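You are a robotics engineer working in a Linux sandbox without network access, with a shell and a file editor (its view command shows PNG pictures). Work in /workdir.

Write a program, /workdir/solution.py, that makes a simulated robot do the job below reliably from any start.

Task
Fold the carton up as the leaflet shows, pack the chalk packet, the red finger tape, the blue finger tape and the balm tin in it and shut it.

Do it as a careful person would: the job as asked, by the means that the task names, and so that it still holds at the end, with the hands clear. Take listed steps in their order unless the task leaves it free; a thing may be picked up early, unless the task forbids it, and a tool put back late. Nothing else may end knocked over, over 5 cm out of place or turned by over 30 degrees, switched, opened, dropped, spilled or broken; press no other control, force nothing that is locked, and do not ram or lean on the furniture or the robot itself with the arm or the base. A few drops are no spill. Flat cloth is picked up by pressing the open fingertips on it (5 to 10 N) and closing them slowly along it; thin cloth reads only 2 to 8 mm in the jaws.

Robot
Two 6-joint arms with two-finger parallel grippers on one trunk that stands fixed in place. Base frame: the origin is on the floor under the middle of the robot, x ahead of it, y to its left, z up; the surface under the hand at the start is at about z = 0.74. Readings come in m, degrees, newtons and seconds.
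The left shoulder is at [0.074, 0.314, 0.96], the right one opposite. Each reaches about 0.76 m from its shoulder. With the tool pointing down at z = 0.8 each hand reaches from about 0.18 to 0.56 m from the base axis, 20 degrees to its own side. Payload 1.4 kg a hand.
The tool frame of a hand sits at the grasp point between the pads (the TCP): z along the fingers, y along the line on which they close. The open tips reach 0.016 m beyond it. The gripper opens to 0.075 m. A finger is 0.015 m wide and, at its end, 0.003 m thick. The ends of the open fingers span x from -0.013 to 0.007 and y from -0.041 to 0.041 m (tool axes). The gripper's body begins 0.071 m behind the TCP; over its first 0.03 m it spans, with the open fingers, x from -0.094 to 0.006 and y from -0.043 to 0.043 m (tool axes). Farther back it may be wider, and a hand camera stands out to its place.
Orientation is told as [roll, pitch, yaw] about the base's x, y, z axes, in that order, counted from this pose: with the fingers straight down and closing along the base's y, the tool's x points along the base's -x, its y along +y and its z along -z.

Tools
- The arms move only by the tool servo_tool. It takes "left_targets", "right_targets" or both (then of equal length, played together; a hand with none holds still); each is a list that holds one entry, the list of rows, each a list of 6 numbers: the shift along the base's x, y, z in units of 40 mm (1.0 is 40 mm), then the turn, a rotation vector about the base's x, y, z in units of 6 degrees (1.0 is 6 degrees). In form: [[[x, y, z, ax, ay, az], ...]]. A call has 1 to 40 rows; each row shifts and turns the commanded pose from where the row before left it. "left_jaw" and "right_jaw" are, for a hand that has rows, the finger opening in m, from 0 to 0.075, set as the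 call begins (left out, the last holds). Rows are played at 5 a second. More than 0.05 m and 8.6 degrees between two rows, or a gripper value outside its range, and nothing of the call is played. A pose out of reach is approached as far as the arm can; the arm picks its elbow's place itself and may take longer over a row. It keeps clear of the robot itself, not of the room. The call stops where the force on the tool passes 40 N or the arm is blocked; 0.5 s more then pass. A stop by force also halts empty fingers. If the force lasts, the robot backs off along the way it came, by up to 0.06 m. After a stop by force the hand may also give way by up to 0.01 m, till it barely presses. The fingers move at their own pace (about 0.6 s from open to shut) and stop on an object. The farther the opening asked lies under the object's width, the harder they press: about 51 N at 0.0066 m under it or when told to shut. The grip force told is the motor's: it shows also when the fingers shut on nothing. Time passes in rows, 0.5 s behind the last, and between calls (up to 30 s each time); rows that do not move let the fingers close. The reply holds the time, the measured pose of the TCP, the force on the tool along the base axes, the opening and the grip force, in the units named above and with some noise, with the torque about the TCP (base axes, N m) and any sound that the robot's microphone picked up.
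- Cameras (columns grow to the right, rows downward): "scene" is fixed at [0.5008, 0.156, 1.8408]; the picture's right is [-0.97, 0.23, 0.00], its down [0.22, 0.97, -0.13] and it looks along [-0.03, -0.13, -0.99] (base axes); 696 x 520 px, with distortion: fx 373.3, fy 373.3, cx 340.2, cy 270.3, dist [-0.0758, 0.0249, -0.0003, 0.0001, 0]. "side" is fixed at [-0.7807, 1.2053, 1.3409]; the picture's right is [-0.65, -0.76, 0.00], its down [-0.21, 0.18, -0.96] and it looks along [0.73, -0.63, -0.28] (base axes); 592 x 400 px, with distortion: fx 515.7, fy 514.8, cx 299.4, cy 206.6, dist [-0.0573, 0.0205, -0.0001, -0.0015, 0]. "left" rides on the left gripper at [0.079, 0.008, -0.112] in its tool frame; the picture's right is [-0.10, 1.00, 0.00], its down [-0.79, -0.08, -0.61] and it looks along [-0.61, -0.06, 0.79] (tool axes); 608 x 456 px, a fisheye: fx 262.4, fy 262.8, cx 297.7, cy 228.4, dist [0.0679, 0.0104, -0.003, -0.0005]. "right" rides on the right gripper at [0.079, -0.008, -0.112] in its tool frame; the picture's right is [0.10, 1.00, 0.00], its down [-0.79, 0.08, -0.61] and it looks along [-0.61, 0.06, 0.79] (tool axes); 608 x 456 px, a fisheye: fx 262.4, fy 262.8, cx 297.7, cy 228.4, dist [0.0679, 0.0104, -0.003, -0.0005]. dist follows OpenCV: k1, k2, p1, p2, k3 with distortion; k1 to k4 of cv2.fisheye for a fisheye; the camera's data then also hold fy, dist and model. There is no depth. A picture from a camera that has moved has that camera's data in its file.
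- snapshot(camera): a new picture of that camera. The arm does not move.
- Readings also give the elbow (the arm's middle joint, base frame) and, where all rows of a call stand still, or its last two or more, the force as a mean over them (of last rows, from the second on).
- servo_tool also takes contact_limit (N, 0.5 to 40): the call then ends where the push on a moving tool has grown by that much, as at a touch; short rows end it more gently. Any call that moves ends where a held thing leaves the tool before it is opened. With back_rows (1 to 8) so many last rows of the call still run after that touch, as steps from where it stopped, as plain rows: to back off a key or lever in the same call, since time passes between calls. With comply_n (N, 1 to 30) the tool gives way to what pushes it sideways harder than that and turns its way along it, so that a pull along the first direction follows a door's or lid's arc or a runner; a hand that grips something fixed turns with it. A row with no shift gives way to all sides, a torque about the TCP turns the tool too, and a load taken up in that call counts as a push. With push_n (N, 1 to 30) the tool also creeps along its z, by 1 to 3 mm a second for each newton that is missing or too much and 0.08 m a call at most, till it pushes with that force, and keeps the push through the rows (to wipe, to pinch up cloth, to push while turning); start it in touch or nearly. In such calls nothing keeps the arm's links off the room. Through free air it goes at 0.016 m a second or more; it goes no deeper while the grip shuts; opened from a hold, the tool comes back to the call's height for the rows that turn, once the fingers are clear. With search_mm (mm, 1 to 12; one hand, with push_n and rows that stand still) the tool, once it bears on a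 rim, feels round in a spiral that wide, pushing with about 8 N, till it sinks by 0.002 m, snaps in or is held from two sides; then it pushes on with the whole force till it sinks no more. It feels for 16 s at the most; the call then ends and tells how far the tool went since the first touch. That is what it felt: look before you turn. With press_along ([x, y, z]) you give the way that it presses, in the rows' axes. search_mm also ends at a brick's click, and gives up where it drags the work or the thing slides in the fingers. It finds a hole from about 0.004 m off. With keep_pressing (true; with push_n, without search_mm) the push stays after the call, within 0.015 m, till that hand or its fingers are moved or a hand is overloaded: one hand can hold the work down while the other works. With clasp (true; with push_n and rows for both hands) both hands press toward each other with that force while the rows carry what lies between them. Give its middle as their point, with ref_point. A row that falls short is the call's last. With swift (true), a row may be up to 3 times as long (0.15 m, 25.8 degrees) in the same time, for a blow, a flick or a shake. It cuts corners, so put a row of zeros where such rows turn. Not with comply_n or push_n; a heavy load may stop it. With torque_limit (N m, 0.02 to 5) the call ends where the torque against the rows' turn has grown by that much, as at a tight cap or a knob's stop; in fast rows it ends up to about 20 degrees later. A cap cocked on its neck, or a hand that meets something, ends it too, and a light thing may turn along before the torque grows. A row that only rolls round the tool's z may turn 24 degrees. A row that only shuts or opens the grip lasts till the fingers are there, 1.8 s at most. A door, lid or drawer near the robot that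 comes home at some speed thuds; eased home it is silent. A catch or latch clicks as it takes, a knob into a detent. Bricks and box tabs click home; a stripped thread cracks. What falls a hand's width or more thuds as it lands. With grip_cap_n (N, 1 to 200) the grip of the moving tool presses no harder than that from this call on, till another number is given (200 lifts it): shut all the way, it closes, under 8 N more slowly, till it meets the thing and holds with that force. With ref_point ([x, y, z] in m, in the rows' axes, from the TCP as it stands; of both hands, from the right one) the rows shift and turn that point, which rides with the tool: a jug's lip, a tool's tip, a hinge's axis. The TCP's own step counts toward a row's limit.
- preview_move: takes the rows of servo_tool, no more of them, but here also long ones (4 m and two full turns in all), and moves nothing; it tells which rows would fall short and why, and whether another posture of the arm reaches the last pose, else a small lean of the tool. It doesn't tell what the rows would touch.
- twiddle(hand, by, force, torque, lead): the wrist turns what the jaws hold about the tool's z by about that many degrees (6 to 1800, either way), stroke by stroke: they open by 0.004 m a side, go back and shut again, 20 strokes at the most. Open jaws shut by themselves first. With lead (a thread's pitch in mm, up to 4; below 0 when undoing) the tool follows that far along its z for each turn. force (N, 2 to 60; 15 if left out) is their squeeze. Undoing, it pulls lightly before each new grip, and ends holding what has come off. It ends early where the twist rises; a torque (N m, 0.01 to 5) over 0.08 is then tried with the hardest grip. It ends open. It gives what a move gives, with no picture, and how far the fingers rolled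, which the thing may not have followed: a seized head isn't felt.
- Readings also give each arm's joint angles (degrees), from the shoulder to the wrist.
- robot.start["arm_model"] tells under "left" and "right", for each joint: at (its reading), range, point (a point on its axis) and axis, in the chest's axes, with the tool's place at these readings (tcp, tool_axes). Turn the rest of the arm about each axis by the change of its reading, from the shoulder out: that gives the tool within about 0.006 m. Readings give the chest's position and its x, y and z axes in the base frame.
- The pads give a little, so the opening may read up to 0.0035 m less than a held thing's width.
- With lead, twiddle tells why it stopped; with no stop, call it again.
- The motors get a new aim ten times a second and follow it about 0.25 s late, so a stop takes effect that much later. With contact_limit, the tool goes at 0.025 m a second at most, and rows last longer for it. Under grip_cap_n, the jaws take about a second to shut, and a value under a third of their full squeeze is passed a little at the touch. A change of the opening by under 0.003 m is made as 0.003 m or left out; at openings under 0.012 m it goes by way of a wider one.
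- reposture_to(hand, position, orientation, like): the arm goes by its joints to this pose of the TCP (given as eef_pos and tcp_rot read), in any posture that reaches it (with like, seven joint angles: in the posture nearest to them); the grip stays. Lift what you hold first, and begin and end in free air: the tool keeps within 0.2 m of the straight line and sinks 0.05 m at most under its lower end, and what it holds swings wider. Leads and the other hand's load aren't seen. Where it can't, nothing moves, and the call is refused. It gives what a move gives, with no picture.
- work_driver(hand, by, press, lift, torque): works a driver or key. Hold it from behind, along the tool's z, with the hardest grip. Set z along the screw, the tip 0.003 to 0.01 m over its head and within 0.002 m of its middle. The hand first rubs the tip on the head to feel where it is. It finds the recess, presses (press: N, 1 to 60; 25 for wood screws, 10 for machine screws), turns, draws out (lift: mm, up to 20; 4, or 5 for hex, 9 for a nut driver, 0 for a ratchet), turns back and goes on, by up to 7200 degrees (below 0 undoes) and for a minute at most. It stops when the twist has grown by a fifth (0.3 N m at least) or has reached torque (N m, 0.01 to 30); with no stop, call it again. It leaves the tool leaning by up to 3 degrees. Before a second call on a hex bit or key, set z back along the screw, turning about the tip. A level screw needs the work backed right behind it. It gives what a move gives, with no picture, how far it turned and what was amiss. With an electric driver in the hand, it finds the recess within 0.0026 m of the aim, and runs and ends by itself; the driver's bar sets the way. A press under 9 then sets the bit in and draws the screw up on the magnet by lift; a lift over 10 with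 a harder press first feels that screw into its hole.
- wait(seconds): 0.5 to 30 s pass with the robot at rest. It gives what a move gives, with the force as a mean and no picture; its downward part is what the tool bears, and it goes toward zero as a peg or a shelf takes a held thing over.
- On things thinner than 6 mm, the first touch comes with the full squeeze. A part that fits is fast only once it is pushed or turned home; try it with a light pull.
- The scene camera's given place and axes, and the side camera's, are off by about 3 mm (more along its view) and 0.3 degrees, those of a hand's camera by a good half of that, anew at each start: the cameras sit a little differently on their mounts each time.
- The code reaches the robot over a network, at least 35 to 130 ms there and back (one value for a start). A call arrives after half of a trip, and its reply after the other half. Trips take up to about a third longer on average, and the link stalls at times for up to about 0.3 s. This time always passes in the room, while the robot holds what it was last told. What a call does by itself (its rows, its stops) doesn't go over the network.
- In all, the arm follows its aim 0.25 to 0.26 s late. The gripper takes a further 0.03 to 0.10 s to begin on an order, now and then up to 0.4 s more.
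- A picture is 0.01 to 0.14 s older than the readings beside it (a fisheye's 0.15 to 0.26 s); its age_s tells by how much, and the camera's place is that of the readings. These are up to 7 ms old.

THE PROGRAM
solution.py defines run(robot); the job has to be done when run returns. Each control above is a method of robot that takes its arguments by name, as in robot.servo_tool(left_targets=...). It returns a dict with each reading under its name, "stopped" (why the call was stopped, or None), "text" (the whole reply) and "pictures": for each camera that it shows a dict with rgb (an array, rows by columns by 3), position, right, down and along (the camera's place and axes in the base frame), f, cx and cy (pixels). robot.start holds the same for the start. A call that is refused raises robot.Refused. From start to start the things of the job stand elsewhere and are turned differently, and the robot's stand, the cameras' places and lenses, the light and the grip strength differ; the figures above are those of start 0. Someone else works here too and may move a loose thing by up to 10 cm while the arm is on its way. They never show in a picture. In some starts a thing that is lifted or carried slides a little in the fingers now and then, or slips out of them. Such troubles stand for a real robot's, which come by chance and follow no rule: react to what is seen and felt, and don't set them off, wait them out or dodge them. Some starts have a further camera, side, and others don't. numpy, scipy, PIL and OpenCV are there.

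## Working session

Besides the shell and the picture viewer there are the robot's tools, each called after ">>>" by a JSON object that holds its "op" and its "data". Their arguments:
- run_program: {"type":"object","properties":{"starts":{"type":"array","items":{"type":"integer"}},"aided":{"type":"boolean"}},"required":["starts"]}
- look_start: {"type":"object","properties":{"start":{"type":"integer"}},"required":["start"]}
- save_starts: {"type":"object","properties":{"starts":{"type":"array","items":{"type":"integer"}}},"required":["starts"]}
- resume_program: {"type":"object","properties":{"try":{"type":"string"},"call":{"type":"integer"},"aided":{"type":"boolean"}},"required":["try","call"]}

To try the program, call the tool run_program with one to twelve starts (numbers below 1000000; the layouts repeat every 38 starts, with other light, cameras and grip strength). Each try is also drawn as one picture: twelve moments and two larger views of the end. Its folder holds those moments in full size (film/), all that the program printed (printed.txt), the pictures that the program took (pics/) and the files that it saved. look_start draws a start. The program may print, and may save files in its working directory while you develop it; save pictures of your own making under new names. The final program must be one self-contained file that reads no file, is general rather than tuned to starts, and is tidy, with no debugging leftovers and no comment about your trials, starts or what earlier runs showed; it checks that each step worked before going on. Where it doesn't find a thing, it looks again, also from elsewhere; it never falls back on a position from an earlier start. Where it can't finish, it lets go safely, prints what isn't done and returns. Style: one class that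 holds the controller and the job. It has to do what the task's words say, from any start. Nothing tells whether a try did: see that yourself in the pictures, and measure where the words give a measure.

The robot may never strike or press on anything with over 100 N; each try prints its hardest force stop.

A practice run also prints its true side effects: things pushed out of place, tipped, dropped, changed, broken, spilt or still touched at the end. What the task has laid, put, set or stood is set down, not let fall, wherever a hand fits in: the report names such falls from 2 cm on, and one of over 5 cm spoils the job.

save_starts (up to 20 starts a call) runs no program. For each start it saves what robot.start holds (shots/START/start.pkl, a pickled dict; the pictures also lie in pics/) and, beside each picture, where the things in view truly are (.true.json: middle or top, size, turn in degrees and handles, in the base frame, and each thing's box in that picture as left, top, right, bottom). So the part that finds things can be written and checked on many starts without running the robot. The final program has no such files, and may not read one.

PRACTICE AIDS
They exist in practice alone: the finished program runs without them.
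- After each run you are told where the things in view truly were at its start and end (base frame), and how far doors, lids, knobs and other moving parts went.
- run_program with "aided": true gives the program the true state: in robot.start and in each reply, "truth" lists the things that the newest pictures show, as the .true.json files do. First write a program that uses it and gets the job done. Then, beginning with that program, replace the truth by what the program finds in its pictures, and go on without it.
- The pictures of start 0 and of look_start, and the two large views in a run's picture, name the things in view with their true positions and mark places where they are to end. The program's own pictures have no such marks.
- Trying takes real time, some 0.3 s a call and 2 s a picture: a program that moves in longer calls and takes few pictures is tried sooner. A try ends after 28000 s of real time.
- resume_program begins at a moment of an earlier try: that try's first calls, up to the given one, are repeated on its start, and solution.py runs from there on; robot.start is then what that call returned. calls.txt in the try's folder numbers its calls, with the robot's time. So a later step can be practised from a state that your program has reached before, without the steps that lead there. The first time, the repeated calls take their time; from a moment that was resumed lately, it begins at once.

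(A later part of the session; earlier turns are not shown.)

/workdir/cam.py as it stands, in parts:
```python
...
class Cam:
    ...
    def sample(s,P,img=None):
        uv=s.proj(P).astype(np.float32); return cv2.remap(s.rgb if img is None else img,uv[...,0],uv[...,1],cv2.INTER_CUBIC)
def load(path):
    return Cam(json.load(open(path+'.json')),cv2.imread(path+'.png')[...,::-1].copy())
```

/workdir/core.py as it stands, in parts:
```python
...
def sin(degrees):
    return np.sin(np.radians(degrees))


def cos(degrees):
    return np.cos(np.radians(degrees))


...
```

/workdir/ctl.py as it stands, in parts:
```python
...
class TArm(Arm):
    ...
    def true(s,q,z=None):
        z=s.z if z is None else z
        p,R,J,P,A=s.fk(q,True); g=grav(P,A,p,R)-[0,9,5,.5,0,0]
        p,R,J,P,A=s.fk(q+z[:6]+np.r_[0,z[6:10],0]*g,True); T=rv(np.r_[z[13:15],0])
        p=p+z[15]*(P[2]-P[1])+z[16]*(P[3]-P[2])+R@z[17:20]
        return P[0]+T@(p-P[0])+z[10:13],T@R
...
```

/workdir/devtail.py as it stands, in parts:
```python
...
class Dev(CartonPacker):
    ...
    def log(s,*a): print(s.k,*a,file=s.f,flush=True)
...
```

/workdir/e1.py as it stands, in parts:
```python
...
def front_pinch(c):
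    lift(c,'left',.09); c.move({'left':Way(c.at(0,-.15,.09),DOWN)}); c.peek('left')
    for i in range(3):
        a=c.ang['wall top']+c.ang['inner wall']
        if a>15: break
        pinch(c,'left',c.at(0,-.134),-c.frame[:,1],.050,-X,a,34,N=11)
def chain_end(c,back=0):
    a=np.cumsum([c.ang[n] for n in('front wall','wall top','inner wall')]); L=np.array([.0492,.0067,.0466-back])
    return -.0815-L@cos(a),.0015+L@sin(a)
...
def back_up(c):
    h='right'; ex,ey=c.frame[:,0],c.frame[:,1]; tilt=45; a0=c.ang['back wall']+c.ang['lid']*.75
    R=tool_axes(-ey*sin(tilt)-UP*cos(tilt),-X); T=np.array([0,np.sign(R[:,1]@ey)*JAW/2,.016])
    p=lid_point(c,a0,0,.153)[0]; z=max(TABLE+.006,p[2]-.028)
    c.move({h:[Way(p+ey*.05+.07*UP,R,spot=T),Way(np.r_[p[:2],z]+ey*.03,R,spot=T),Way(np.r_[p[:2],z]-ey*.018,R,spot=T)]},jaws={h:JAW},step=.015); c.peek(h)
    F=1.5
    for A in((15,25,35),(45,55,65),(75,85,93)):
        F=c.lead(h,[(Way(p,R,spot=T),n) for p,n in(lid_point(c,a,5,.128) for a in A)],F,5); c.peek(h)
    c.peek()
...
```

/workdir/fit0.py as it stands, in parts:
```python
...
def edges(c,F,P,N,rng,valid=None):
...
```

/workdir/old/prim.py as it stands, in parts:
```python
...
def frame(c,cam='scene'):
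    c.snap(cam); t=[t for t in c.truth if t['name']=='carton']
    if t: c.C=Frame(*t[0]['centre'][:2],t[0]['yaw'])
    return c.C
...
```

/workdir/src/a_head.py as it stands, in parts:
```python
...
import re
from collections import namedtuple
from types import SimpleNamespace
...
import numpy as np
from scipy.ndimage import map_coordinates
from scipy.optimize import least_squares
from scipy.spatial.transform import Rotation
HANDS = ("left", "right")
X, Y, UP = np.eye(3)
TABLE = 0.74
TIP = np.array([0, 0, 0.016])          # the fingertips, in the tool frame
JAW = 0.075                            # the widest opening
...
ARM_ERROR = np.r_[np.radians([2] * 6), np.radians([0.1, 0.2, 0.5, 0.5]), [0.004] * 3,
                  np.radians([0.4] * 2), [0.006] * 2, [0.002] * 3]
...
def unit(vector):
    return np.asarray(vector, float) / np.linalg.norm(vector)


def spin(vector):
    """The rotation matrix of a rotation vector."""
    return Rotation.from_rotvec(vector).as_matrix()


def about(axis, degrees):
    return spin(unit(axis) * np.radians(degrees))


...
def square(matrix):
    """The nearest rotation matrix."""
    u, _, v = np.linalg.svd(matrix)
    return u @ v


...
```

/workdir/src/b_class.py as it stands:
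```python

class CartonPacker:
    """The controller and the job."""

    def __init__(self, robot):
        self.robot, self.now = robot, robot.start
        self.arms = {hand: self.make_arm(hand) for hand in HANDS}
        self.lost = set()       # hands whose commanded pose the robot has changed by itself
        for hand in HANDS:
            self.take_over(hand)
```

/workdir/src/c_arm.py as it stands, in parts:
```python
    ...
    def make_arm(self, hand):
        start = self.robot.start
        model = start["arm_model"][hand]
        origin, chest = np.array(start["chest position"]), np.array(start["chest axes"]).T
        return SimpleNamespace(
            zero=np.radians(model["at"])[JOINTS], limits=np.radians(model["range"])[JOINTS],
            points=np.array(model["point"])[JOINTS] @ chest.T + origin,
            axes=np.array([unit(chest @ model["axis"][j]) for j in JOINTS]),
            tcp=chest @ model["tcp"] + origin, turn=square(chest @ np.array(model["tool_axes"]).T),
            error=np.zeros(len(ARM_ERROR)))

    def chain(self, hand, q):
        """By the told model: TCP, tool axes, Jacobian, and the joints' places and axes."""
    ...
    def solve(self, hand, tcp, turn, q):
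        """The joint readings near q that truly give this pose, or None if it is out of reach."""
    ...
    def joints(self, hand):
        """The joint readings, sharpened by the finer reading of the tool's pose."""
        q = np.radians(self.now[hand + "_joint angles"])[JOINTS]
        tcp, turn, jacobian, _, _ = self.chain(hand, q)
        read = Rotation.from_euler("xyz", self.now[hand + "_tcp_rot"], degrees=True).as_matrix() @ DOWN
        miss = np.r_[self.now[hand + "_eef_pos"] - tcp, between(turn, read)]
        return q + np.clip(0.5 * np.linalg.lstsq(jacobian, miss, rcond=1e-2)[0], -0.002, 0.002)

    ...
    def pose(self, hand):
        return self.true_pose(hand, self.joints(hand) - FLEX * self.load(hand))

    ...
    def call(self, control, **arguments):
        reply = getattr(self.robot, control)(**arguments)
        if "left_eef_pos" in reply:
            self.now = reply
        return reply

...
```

View /workdir/m1.png

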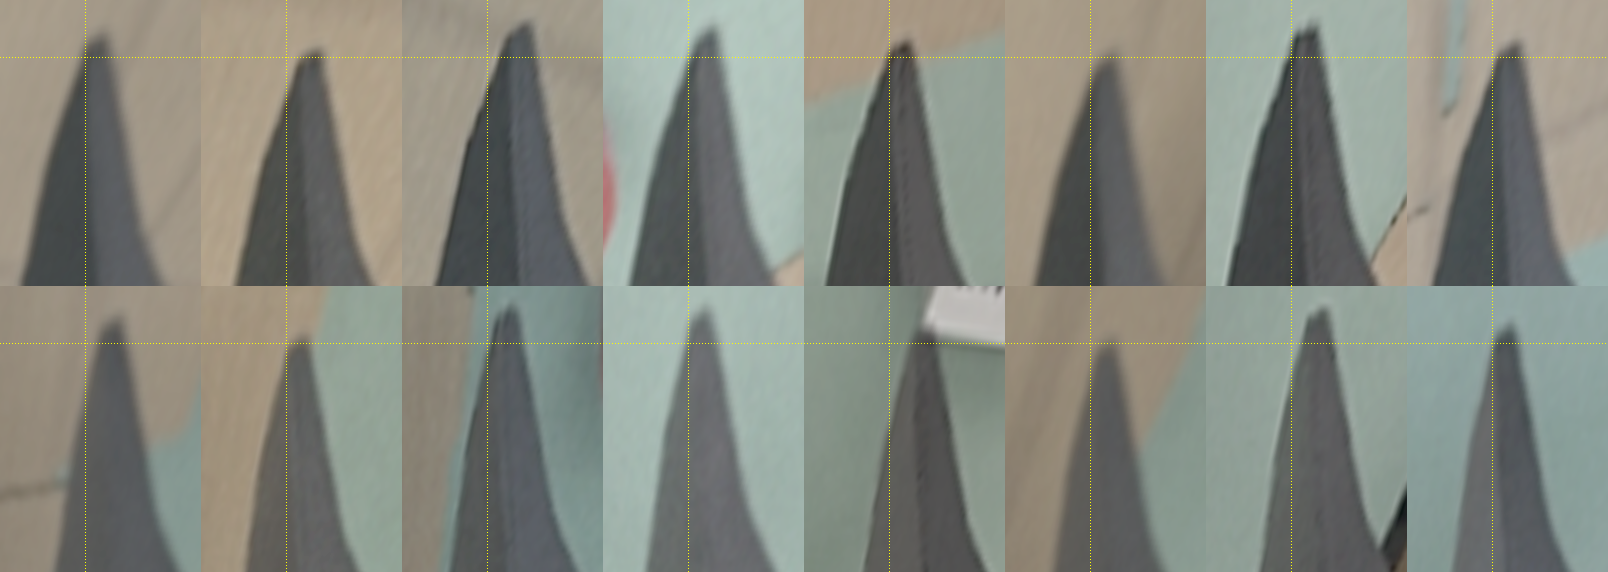

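```bash
cd /workdir; cat > t1.py <<'E'
from cam import *
np.set_printoptions(precision=2,suppress=True,linewidth=200)
def uv(p): p=p.astype(float)+2; return np.stack([np.log(p[...,0]/p[...,1]),np.log(p[...,2]/p[...,1]),np.log(p.mean(-1))],-1)
R={}; crops=[]
for s in range(38):
  for n in ('scene','left','right'):
    c=load(f'shots/{s}/pics/000_{n}'); F=uv(cv2.GaussianBlur(c.rgb.astype(np.float32),(0,0),.8)); f=F.reshape(-1,3); f=f[f[:,2]>np.log(45)]
    F=(F-np.median(f[(f[:,0]<-.1)&(f[:,1]<.06)],0)).astype(np.float32)
    T=json.load(open(f'shots/{s}/pics/000_{n}.true.json')); T=T if isinstance(T,list) else T['things']
    for t in T:
        k=t['name'].split()[0]
        if k in('chalk','finger','balm') and 'box' in t:
            p=np.array(t['centre']); p[2]=t['foot_top_z'][1]
            if k=='finger': k='red' if p[1]>0 else 'blue'
            if n=='scene':
                a=np.linspace(0,6.28,24); r=.019
                if k=='chalk':
                    y=np.radians(t['yaw']); ex=np.array([np.cos(y),np.sin(y),0]); ey=np.array([-np.sin(y),np.cos(y),0])
                    for sg in(-1,1): R.setdefault(k+str(sg),[]).append(np.median(c.sample((p+np.linspace(-.025,.025,9)[:,None]*ex+sg*.014*ey)[None],F)[0],0))
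                else: R.setdefault(k,[]).append(np.median(c.sample((p+r*np.c_[np.cos(a),np.sin(a),a*0])[None],F)[0],0))
            b=t['box']; w=max(b[2]-b[0],b[3]-b[1]); x,y=(b[0]+b[2])//2,(b[1]+b[3])//2
            if n!='scene' and w>30 and k!='chalk' and 40<x<560 and 40<y<260: crops.append((k,cv2.resize(c.rgb[y-40:y+40,x-40:x+40,::-1],(130,130))))
for n,r in R.items(): r=np.array(r); print(n,len(r),np.median(r,0),np.percentile(r,12,0),np.percentile(r,88,0))
crops.sort(key=lambda a:a[0]); print(len(crops)); im=[c for _,c in crops][::max(1,len(crops)//12)][:12]
cv2.imwrite('m1.png',np.hstack(im))
E
python3 t1.py
```

```text
chalk-1 37 [-0.05  0.37  0.02] [-0.15  0.27 -0.23] [0.03 0.44 0.16]
chalk1 37 [0.15 0.09 0.25] [0.15 0.08 0.05] [0.16 0.09 0.46]
red 38 [ 0.6   0.03 -0.36] [ 0.23  0.01 -0.54] [ 0.8   0.06 -0.29]
blue 38 [-0.07  0.37 -0.38] [-0.14  0.16 -0.46] [-0.01  0.46 -0.3 ]
balm 37 [-0.29 -0.14 -0.43] [-0.34 -0.16 -0.48] [-0.15 -0.08 -0.32]
52
```

View /workdir/m1.png

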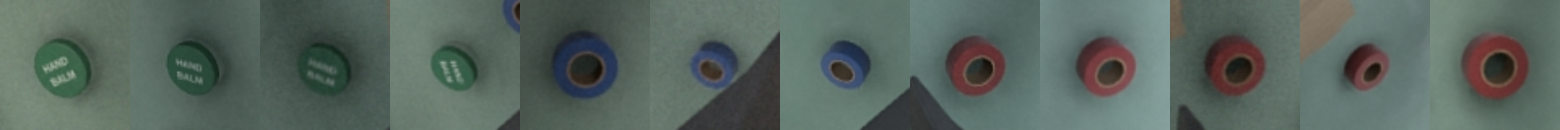

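```bash
cd /workdir; cat build.py off.py; cat > src/a_shape.py <<'E'
# The blank, as it lies flat: x runs across it, y toward the lid, from the middle of the base.
# A panel hangs on its parent by a crease that lies `crease` metres `outward` from that middle.
Panel = namedtuple("Panel", "parent outward crease width outline")
CARD = 0.003
SIDES = {"right": 1, "left": -1}


def strip(start, end, half_width, half_end=None):
    half_end = half_end or half_width
    return [(-half_width, start), (half_width, start), (half_end, end), (-half_end, end)]


def blank():
    panels = {
        "base": Panel(None, Y, 0, 0, strip(-0.0815, 0.0815, 0.0965)),
        "front wall": Panel("base", -Y, 0.0815, 0.0492, strip(-0.0815, -0.1307, 0.0965)),
        "wall top": Panel("front wall", -Y, 0.1307, 0.0067, strip(-0.1307, -0.1374, 0.094)),
        "inner wall": Panel("wall top", -Y, 0.1374, 0.0466, strip(-0.1374, -0.1845, 0.094, 0.091)),
        "back wall": Panel("base", Y, 0.0815, 0.049, strip(0.0815, 0.1304, 0.0965)),
        "lid": Panel("back wall", Y, 0.1304, 0.153, strip(0.1304, 0.2835, 0.092)),
        "flap": Panel("lid", Y, 0.2835, 0.0415, strip(0.2835, 0.325, 0.087, 0.076))}
    for name, sign in SIDES.items():
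        side = f"{name} side"
        for part, panel in {
            side: Panel("base", sign * X, 0.0965, 0.0492, [
                (0.0965, -0.078), (0.1457, -0.078), (0.1457, 0.078), (0.0965, 0.078)]),
            f"{name} front ear": Panel(side, -Y, 0.078, 0.0595, [
                (0.0985, -0.078), (0.1445, -0.078), (0.143, -0.1165), (0.1325, -0.1375), (0.0985, -0.1375)]),
            f"{name} back ear": Panel(side, Y, 0.078, 0.0565, [
                (0.0985, 0.078), (0.1445, 0.078), (0.143, 0.118), (0.1325, 0.1345), (0.0985, 0.1345)]),
            f"{name} wing": Panel("lid", sign * X, 0.092, 0.0407, [
                (0.092, 0.136), (0.107, 0.144), (0.121, 0.16), (0.1327, 0.181), (0.1327, 0.261), (0.092, 0.276)]),
        }.items():
            panels[part] = panel._replace(outline=[(sign * x, y) for x, y in panel.outline])
    return panels


def prism(outline, low, high):
    return np.array([(x, y, z) for z in (low, high) for x, y in outline])


def faces(outline):
    """The ten planes (normal, offset) that bound a piece of card; some may repeat."""
    corners = prism(outline, 0, 0)[:len(outline)]
    normals = np.cross(np.roll(corners, -1, 0) - corners, UP)
    normals *= np.sign(((corners - corners.mean(0)) * normals).sum(1))[:, None]
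    normals /= np.linalg.norm(normals, axis=1)[:, None]
    planes = np.c_[normals, (normals * corners).sum(1)]
    return np.vstack([np.r_[UP, CARD], np.r_[-UP, 0], np.resize(planes, (6, 4))])


def rims(panels, spacing=0.004):
    """Points along both rims of every panel: rows of place, direction and the panel's number."""
    rows = []
    for number, panel in enumerate(panels.values()):
        for a, b in zip(np.array(panel.outline), np.roll(panel.outline, -1, 0)):
            count = int(np.linalg.norm(b - a) / spacing)
            rows += [[*(a + (b - a) * (k + 0.5) / count), z, *unit(b - a), 0, number]
                     for k in range(count) for z in (0, CARD)]
    return np.array(rows)


PANELS = blank()
PARTS = list(PANELS)
FACES = np.array([faces(panel.outline) for panel in PANELS.values()])
RIMS = rims(PANELS)


def hangs_on(part, other):
    return part == other or part is not None and hangs_on(PANELS[part].parent, other)


CARRIES = np.array([[hangs_on(part, other) for other in PARTS] for part in PARTS])


def panel_frames(place, folds):
    """The turns and shifts that take the panels from the flat blank to where they are."""
    turns, shifts = [about(UP, place[2])], [np.r_[place[:2], TABLE]]
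    for part in PARTS[1:]:
        panel = PANELS[part]
        turn, shift = turns[PARTS.index(panel.parent)], shifts[PARTS.index(panel.parent)]
        fold = about(np.cross(panel.outward, UP), folds[part])
        pivot = panel.outward * panel.crease + UP * CARD / 2
        turns.append(turn @ fold)
        shifts.append(shift + turn @ (pivot - fold @ pivot))
    return np.array(turns), np.array(shifts)


def first_hit(eye, targets, turns, shifts):
    """The number of the panel that the eye sees in the direction of each target, or -1."""
    normals = np.einsum("pij,pfj->pfi", turns, FACES[..., :3])
    gap = FACES[..., 3] + np.einsum("pfi,pi->pf", normals, shifts - eye)
    rate = (normals.reshape(-1, 3) @ (targets - eye).T).reshape(*gap.shape, -1)
    reach = gap[..., None] / np.where(rate == 0, 1e-12, rate)
    enter, leave = np.where(rate < 0, reach, 0).max(1), np.where(rate >= 0, reach, np.inf).min(1)
    enter[enter >= leave] = np.inf
    return np.where(np.isfinite(enter.min(0)), enter.argmin(0), -1)


def project(view, points):
    """Pixels of points in the base frame."""
    x, y, z = np.moveaxis((points - view.eye) @ view.axes, -1, 0)
    k = view.dist
    if view.fisheye:
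        radius = np.hypot(x, y) + 1e-12
        angle = np.arctan2(radius, z)
        scale = angle * np.polyval([*k[::-1], 1], np.minimum(angle, 1.5) ** 2) / radius
        flat = x * scale, y * scale
    else:
        x, y = np.clip([x, y] / np.maximum(z, 1e-3), -2, 2)
        r2 = x * x + y * y
        scale = np.polyval([k[4], k[1], k[0], 1], r2)
        flat = (x * scale + 2 * k[2] * x * y + k[3] * (r2 + 2 * x * x),
                y * scale + 2 * k[3] * x * y + k[2] * (r2 + 2 * y * y))
    return np.stack(flat, -1) * view.focal + view.centre


def read(view, pixels):
    """Redness, blueness and brightness, against the table's, at a 2-D array of pixels."""
    return np.moveaxis(cv2.remap(view.colour, pixels.astype(np.float32), None, cv2.INTER_LINEAR,
                                 borderValue=(0, 0, -9)), -1, 0)


def ramp(value, zero, one):
    return np.clip((value - zero) / (one - zero), 0, 1)


def warmth(colour):
    """0 on the table, 1 on card."""
    return (colour[0] - colour[1]) / 0.39


def likeness(colour, kind):
    """How much, from 0 to 1, colours look like a kind of surface."""
    red, blue, bright = colour
    if kind == "ground":
        return np.maximum(likeness(colour, "table"), likeness(colour, "card"))
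    return ramp(bright, -1.7, -1.4) * {
        "table": lambda: ramp(abs(red), 0.11, 0.07) * ramp(abs(blue), 0.11, 0.07),
        "card": lambda: ramp(warmth(colour), 0.45, 0.7) * ramp(blue + 0.15 * red, 0.05, 0.01),
        "white": lambda: ramp(abs(red - 0.16), 0.1, 0.06) * ramp(blue, 0, 0.04) * ramp(bright, -0.7, -0.45),
        "blue": lambda: ramp(blue - red, 0.17, 0.33),
        "red": lambda: ramp(red, 0.3, 0.5) * ramp(blue + 0.15 * red, 0.01, 0.05),
        "green": lambda: ramp(red, -0.1, -0.2) * ramp(blue, -0.02, -0.07),
    }[kind]()


def match(view, solids, around, centre, span, headings, cell, height=0.0):
    """Where on the table, within span of centre, the view best shows coloured convex solids.

    The solids are (kind, corners), later ones hiding earlier ones, and stand on the kind `around`.
    Returns the score, from 0 to 1, and the place (x, y, heading).
    """
    level = TABLE + height
    middle = np.r_[centre[:2], level]
    shadows = []
    for heading in headings:
        corners = [np.r_[centre[:2], TABLE] + solid @ about(UP, heading).T - view.eye for _, solid in solids]
        shadows.append([(view.eye + part * ((level - view.eye[2]) / part[:, 2:]) - middle)[:, :2] / cell
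                        for part in corners])
    band = max(2, round(0.008 / cell))
    half = np.ceil(np.abs(np.vstack(sum(shadows, []))).max(0)).astype(int) + band + 1
    room = np.ceil(np.ones(2) * span / cell).astype(int)
    grid = np.stack(np.meshgrid(*[np.arange(-n, n + 1) * cell for n in half + room], 0), -1)[:, :, 0]
    colour = read(view, project(view, middle + grid))
    kinds = list(dict.fromkeys([around] + [kind for kind, _ in solids]))
    maps = [likeness(colour, kind).astype(np.float32) for kind in kinds]
    best = 0, np.r_[centre[:2], headings[0]]
    for heading, shadow in zip(headings, shadows):
        labels = np.zeros(2 * half[::-1] + 1, np.uint8)
        for (kind, _), outline in zip(solids, shadow):
            hull = cv2.convexHull(np.round((outline + half) * 16).astype(np.int32))
            cv2.fillConvexPoly(labels, hull, kinds.index(kind), shift=4)
        near = cv2.dilate(labels, np.ones((2 * band + 1,) * 2)) > 0
        masks = [((labels == number) & near).astype(np.float32) for number in range(len(kinds))]
        score = np.prod([cv2.matchTemplate(seen, mask / max(1, mask.sum()), cv2.TM_CCORR).clip(0)
                         for seen, mask in zip(maps, masks)], 0) ** (1 / len(kinds))
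        _, top, _, where = cv2.minMaxLoc(score)
        if top > best[0]:
            best = top, np.r_[centre[:2] + (where - room) * cell, heading]
    return best


def seek_rims(view, turns, shifts, reach, parts=PARTS):
    """Find the picture's edges within `reach` pixels of those rims of the parts that should show."""
    rims = RIMS[np.isin(RIMS[:, 6], [PARTS.index(part) for part in parts])]
    owner = rims[:, 6].astype(int)
    points = np.einsum("nij,nj->ni", turns[owner], rims[:, :3]) + shifts[owner]
    along = np.einsum("nij,nj->ni", turns[owner], rims[:, 3:6])
    across = np.cross(points - view.eye, along)
    across /= np.linalg.norm(across, axis=1)[:, None] + 1e-12
    hits = np.array([first_hit(view.eye, points + across * step, turns, shifts) for step in (-3e-4, 3e-4)])
    # Card that faces up is brighter than card that stands; against the table its colour tells.
    facing = turns[:, 2, 2] * np.sign(((view.eye - shifts) * turns[:, :, 2]).sum(1))
    shade, outer = np.diff(np.maximum(facing, 0)[hits], axis=0)[0], (hits < 0).any(0)
    sign = np.where(outer, np.sign(hits[1] - hits[0]), np.sign(shade))
    keep = (hits == owner).any(0) & (outer | (abs(shade) > 0.4))
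    if not keep.any():
        return None
    owner, points, along, outer = owner[keep], points[keep], along[keep], outer[keep]
    across = (across * sign[:, None])[keep]
    pixels = project(view, points)
    normal, tangent = ((project(view, points + 1e-4 * way) - pixels) * 1e4 for way in (across, along))
    scale, length = np.linalg.norm(normal, axis=1), np.linalg.norm(tangent, axis=1) + 1e-9
    steps = np.arange(-reach - 3, reach + 3.1, 0.5)
    line = pixels[:, None] + steps[:, None] * (normal / scale[:, None])[:, None]
    colour = np.mean([read(view, line + k * (tangent / length[:, None])[:, None]) for k in (-1.5, 0, 1.5)], 0)
    card, table = likeness(colour, "card"), likeness(colour, "table")
    signal = np.where(outer[:, None], warmth(colour) / 0.5, colour[2] / 0.2)
    slope = signal[:, 9:-3] - signal[:, 3:-9]
    strength = slope * card[:, 12:] * np.where(outer[:, None], table, card)[:, :-12]
    rows, best = np.arange(len(points)), strength.argmax(1)
    before, top, after = (slope[rows, np.clip(best + k, 0, slope.shape[1] - 1)] for k in (-1, 0, 1))
    fine = np.clip(0.5 * (after - before) / np.maximum(2 * top - before - after, 1e-6), -1, 1)
    return SimpleNamespace(
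        owner=owner, points=points, across=across, scale=scale, pixels=pixels,
        offset=steps[6:-6][best] + fine / 2, found=ramp(strength[rows, best], 0.3, 0.9),
        clear=np.maximum(card, table)[:, [0, -1]].min(1), weight=np.minimum(1, length / scale * 1.3))
E
cat > src/d_see.py <<'E'
    # ------------------------------------------------------------------ seeing

    def view(self, camera, picture=None):
        """A picture, with its colours taken against the table's and the camera's true place."""
        picture = picture or self.call("snapshot", camera=camera)["pictures"][camera]
        light = np.log(cv2.GaussianBlur(picture["rgb"].astype(np.float32), (0, 0), 0.7) + 2)
        colour = np.dstack([light[..., 0] - light[..., 1], light[..., 2] - light[..., 1], light.mean(2)])
        table = colour[(colour[..., 0] < -0.1) & (colour[..., 1] < 0.04) & (colour[..., 2] > 4)]
        if len(table) > 3000:
            self.table_colour[camera] = np.median(table, 0)
        view = SimpleNamespace(
            colour=colour - self.table_colour[camera], eye=np.array(picture["position"], float),
            axes=square(np.array([picture[way] for way in ("right", "down", "along")]).T),
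            focal=np.array([picture["f"], picture.get("fy", picture["f"])]),
            centre=np.array([picture["cx"], picture["cy"]]),
            dist=picture.get("dist", [0] * 5), fisheye=picture.get("model") == "fisheye")
        if camera in HANDS:
            read_tcp, read_turn = self.chain(camera, self.joints(camera))[:2]
            tcp, turn = self.pose(camera)
            view.eye = tcp + turn @ (read_turn.T @ (view.eye - read_tcp) + self.arms[camera].mount)
            view.axes = turn @ read_turn.T @ view.axes
        return view

    def fit(self, view, place, folds, doubt, reaches, parts=PARTS):
        """Shift the camera, the carton and its folds till the rims of the parts lie on the picture's edges.

        `doubt` tells how far each may be off: the camera's place and axes, the carton's place and
        heading, the folds. Returns the new place and folds, and the rims as last seen.
        """
        sigma = np.repeat(doubt * np.array([1, DEGREE, 1, DEGREE, DEGREE]), [3, 3, 2, 1, len(PARTS)])
        moved, seen = np.zeros(len(sigma)), None
        for reach in reaches:
            turns, shifts = panel_frames(place, folds)
            seen = seek_rims(view, turns, shifts, reach, parts)
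            if seen is None:
                break
            axes = np.einsum("pij,pj->pi", turns, [np.cross(panel.outward, UP) for panel in PANELS.values()])
            pivots = shifts + np.einsum("pij,pj->pi", turns, [
                panel.outward * panel.crease + UP * CARD / 2 for panel in PANELS.values()])
            swing = (np.cross(seen.points[:, None] - pivots, seen.across[:, None]) * axes).sum(2)
            swing[:, 0] = 0
            jacobian = seen.scale[:, None] * sigma * np.c_[
                -seen.across, -np.cross(seen.points - view.eye, seen.across), seen.across[:, :2],
                np.cross(seen.points - shifts[0], seen.across)[:, 2], swing * CARRIES[seen.owner]]
            step, trust = np.zeros(len(sigma)), seen.found * seen.weight
            for spread in reach / 2, reach / 3, reach / 5, reach / 5:
                weight = trust / (1 + ((seen.offset - jacobian @ step) / spread) ** 2) ** 2 / 2
                step = np.linalg.solve(jacobian.T @ (jacobian * weight[:, None]) + np.eye(len(sigma)),
                                       jacobian.T @ (weight * seen.offset) - moved)
            seen.agree = trust * (abs(seen.offset - jacobian @ step) < 1.2)
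            moved, step = moved + step, step * sigma
            view.eye, view.axes = view.eye + step[:3], spin(step[3:6]) @ view.axes
            place = place + step[6:9] / [1, 1, DEGREE]
            folds = {part: folds[part] + change / DEGREE for part, change in zip(PARTS, step[9:])}
        return place, folds, seen

    def find_fold(self, view, place, folds, part, low, high):
        """The angle between low and high at which the part's rims agree best with the picture."""
        def score(angle):
            seen = seek_rims(view, *panel_frames(place, {**folds, part: angle}), 1.5, [part])
            return seen.weight @ (seen.found - 0.4 * seen.clear) if seen else 0
        angles = np.arange(low, high + 1, 2.0)
        scores = np.array([score(angle) for angle in angles])
        return angles[scores.argmax()], scores.max()
E
python3 - <<'E'
s=open('src/a_head.py').read()
s=s.replace("TABLE = 0.74\n","DEGREE = np.pi / 180\nTABLE = 0.74\n").replace("from scipy.ndimage import map_coordinates\n","")
open('src/a_head.py','w').write(s)
s=open('src/b_class.py').read()
s=s.replace("        self.lost = set()","        self.table_colour = defaultdict(lambda: np.float32([-0.16, -0.07, 4.7]))\n        self.lost = set()")
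open('src/b_class.py','w').write(s)
s=open('src/a_head.py').read().replace("import namedtuple","import defaultdict, namedtuple"); open('src/a_head.py','w').write(s)
s=open('src/c_arm.py').read().replace("error=np.zeros(len(ARM_ERROR)))","error=np.zeros(len(ARM_ERROR)), mount=np.zeros(3))"); open('src/c_arm.py','w').write(s)
E
```

```text
# python3 build.py [experiment file]  -> solution.py (with dev tail when an experiment is given)
import sys,glob
s=''.join(open(f).read() for f in sorted(glob.glob('/workdir/src/*.py')))
open('/workdir/core.py','w').write(s)
if len(sys.argv)>1: s+='\n\n'+open('/workdir/devtail.py').read()+'\n'+open(sys.argv[1]).read()
open('/workdir/solution.py','w').write(s)
compile(s,'solution.py','exec')
import pickle,sys
sys.path.insert(0,'/workdir')
from core import *
np.set_printoptions(precision=3,suppress=True,linewidth=200)
def mk(n=23):
    class R: start=pickle.load(open(f'/workdir/shots/{n}/start.pkl','rb'))
    return CartonPacker(R)
def feas(c,h,ways):
    q=c.posture(h,ways[0]); m=99; el=0; px=9
    for w in ways:
        if q is None: return None
        q=c.solve(h,w.at-w.turn@w.spot,w.turn,q)
        if q is None: return None
        L=c.arms[h].limits; m=min(m,np.degrees(np.minimum(q-L[:,0],L[:,1]-q))[[0,1,3,4,5]].min()); el=max(el,np.degrees(q[2]))
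        p,R=c.chain(h,q)[:2]; px=min(px,*[(p+R@v)[0] for v in([-.044,.075,-.09],[-.044,-.075,-.09],[.1,0,-.12])])
    return round(m),round(el),round(px,2)
def feas(c,h,ways):
    q=c.posture(h,ways[0]); m=99; el=999; px=9
    for w in ways:
        if q is None: return None
        q=c.solve(h,w.at-w.turn@w.spot,w.turn,q)
        if q is None: return None
        L=c.arms[h].limits; m=min(m,np.degrees(np.minimum(q-L[:,0],L[:,1]-q))[[0,1,3,4,5]].min()); el=min(el,np.degrees(q[2]))
        p,R=c.chain(h,q)[:2]; px=min(px,*[(p+R@v)[0] for v in([-.044,.075,-.09],[-.044,-.075,-.09],[.1,0,-.12])])
    return f'{m:.0f},{el:.0f},{px:.2f}'
```

```bash
cd /workdir && ls && wc -l src/*.py x_prim.py devtail.py build.py
```

```text
__pycache__
build.py
cal23.pkl
cal24.pkl
cam.py
core.py
ctl.py
dev.py
devtail.py
e1.py
edge.py
fit0.py
go.sh
kin.py
last.sh
lg.sh
lg2.sh
m1.png
m2.png
mont.py
off.py
old
pics
runs
shots
solution.py
src
start0
summ.py
t1.py
tab.py
x_prim.py
z23left.npy
z23right.npy
   77 src/a_head.py
  218 src/a_shape.py
   12 src/b_class.py
  239 src/c_arm.py
   64 src/d_see.py
  346 x_prim.py
   46 devtail.py
    7 build.py
 1009 total
```

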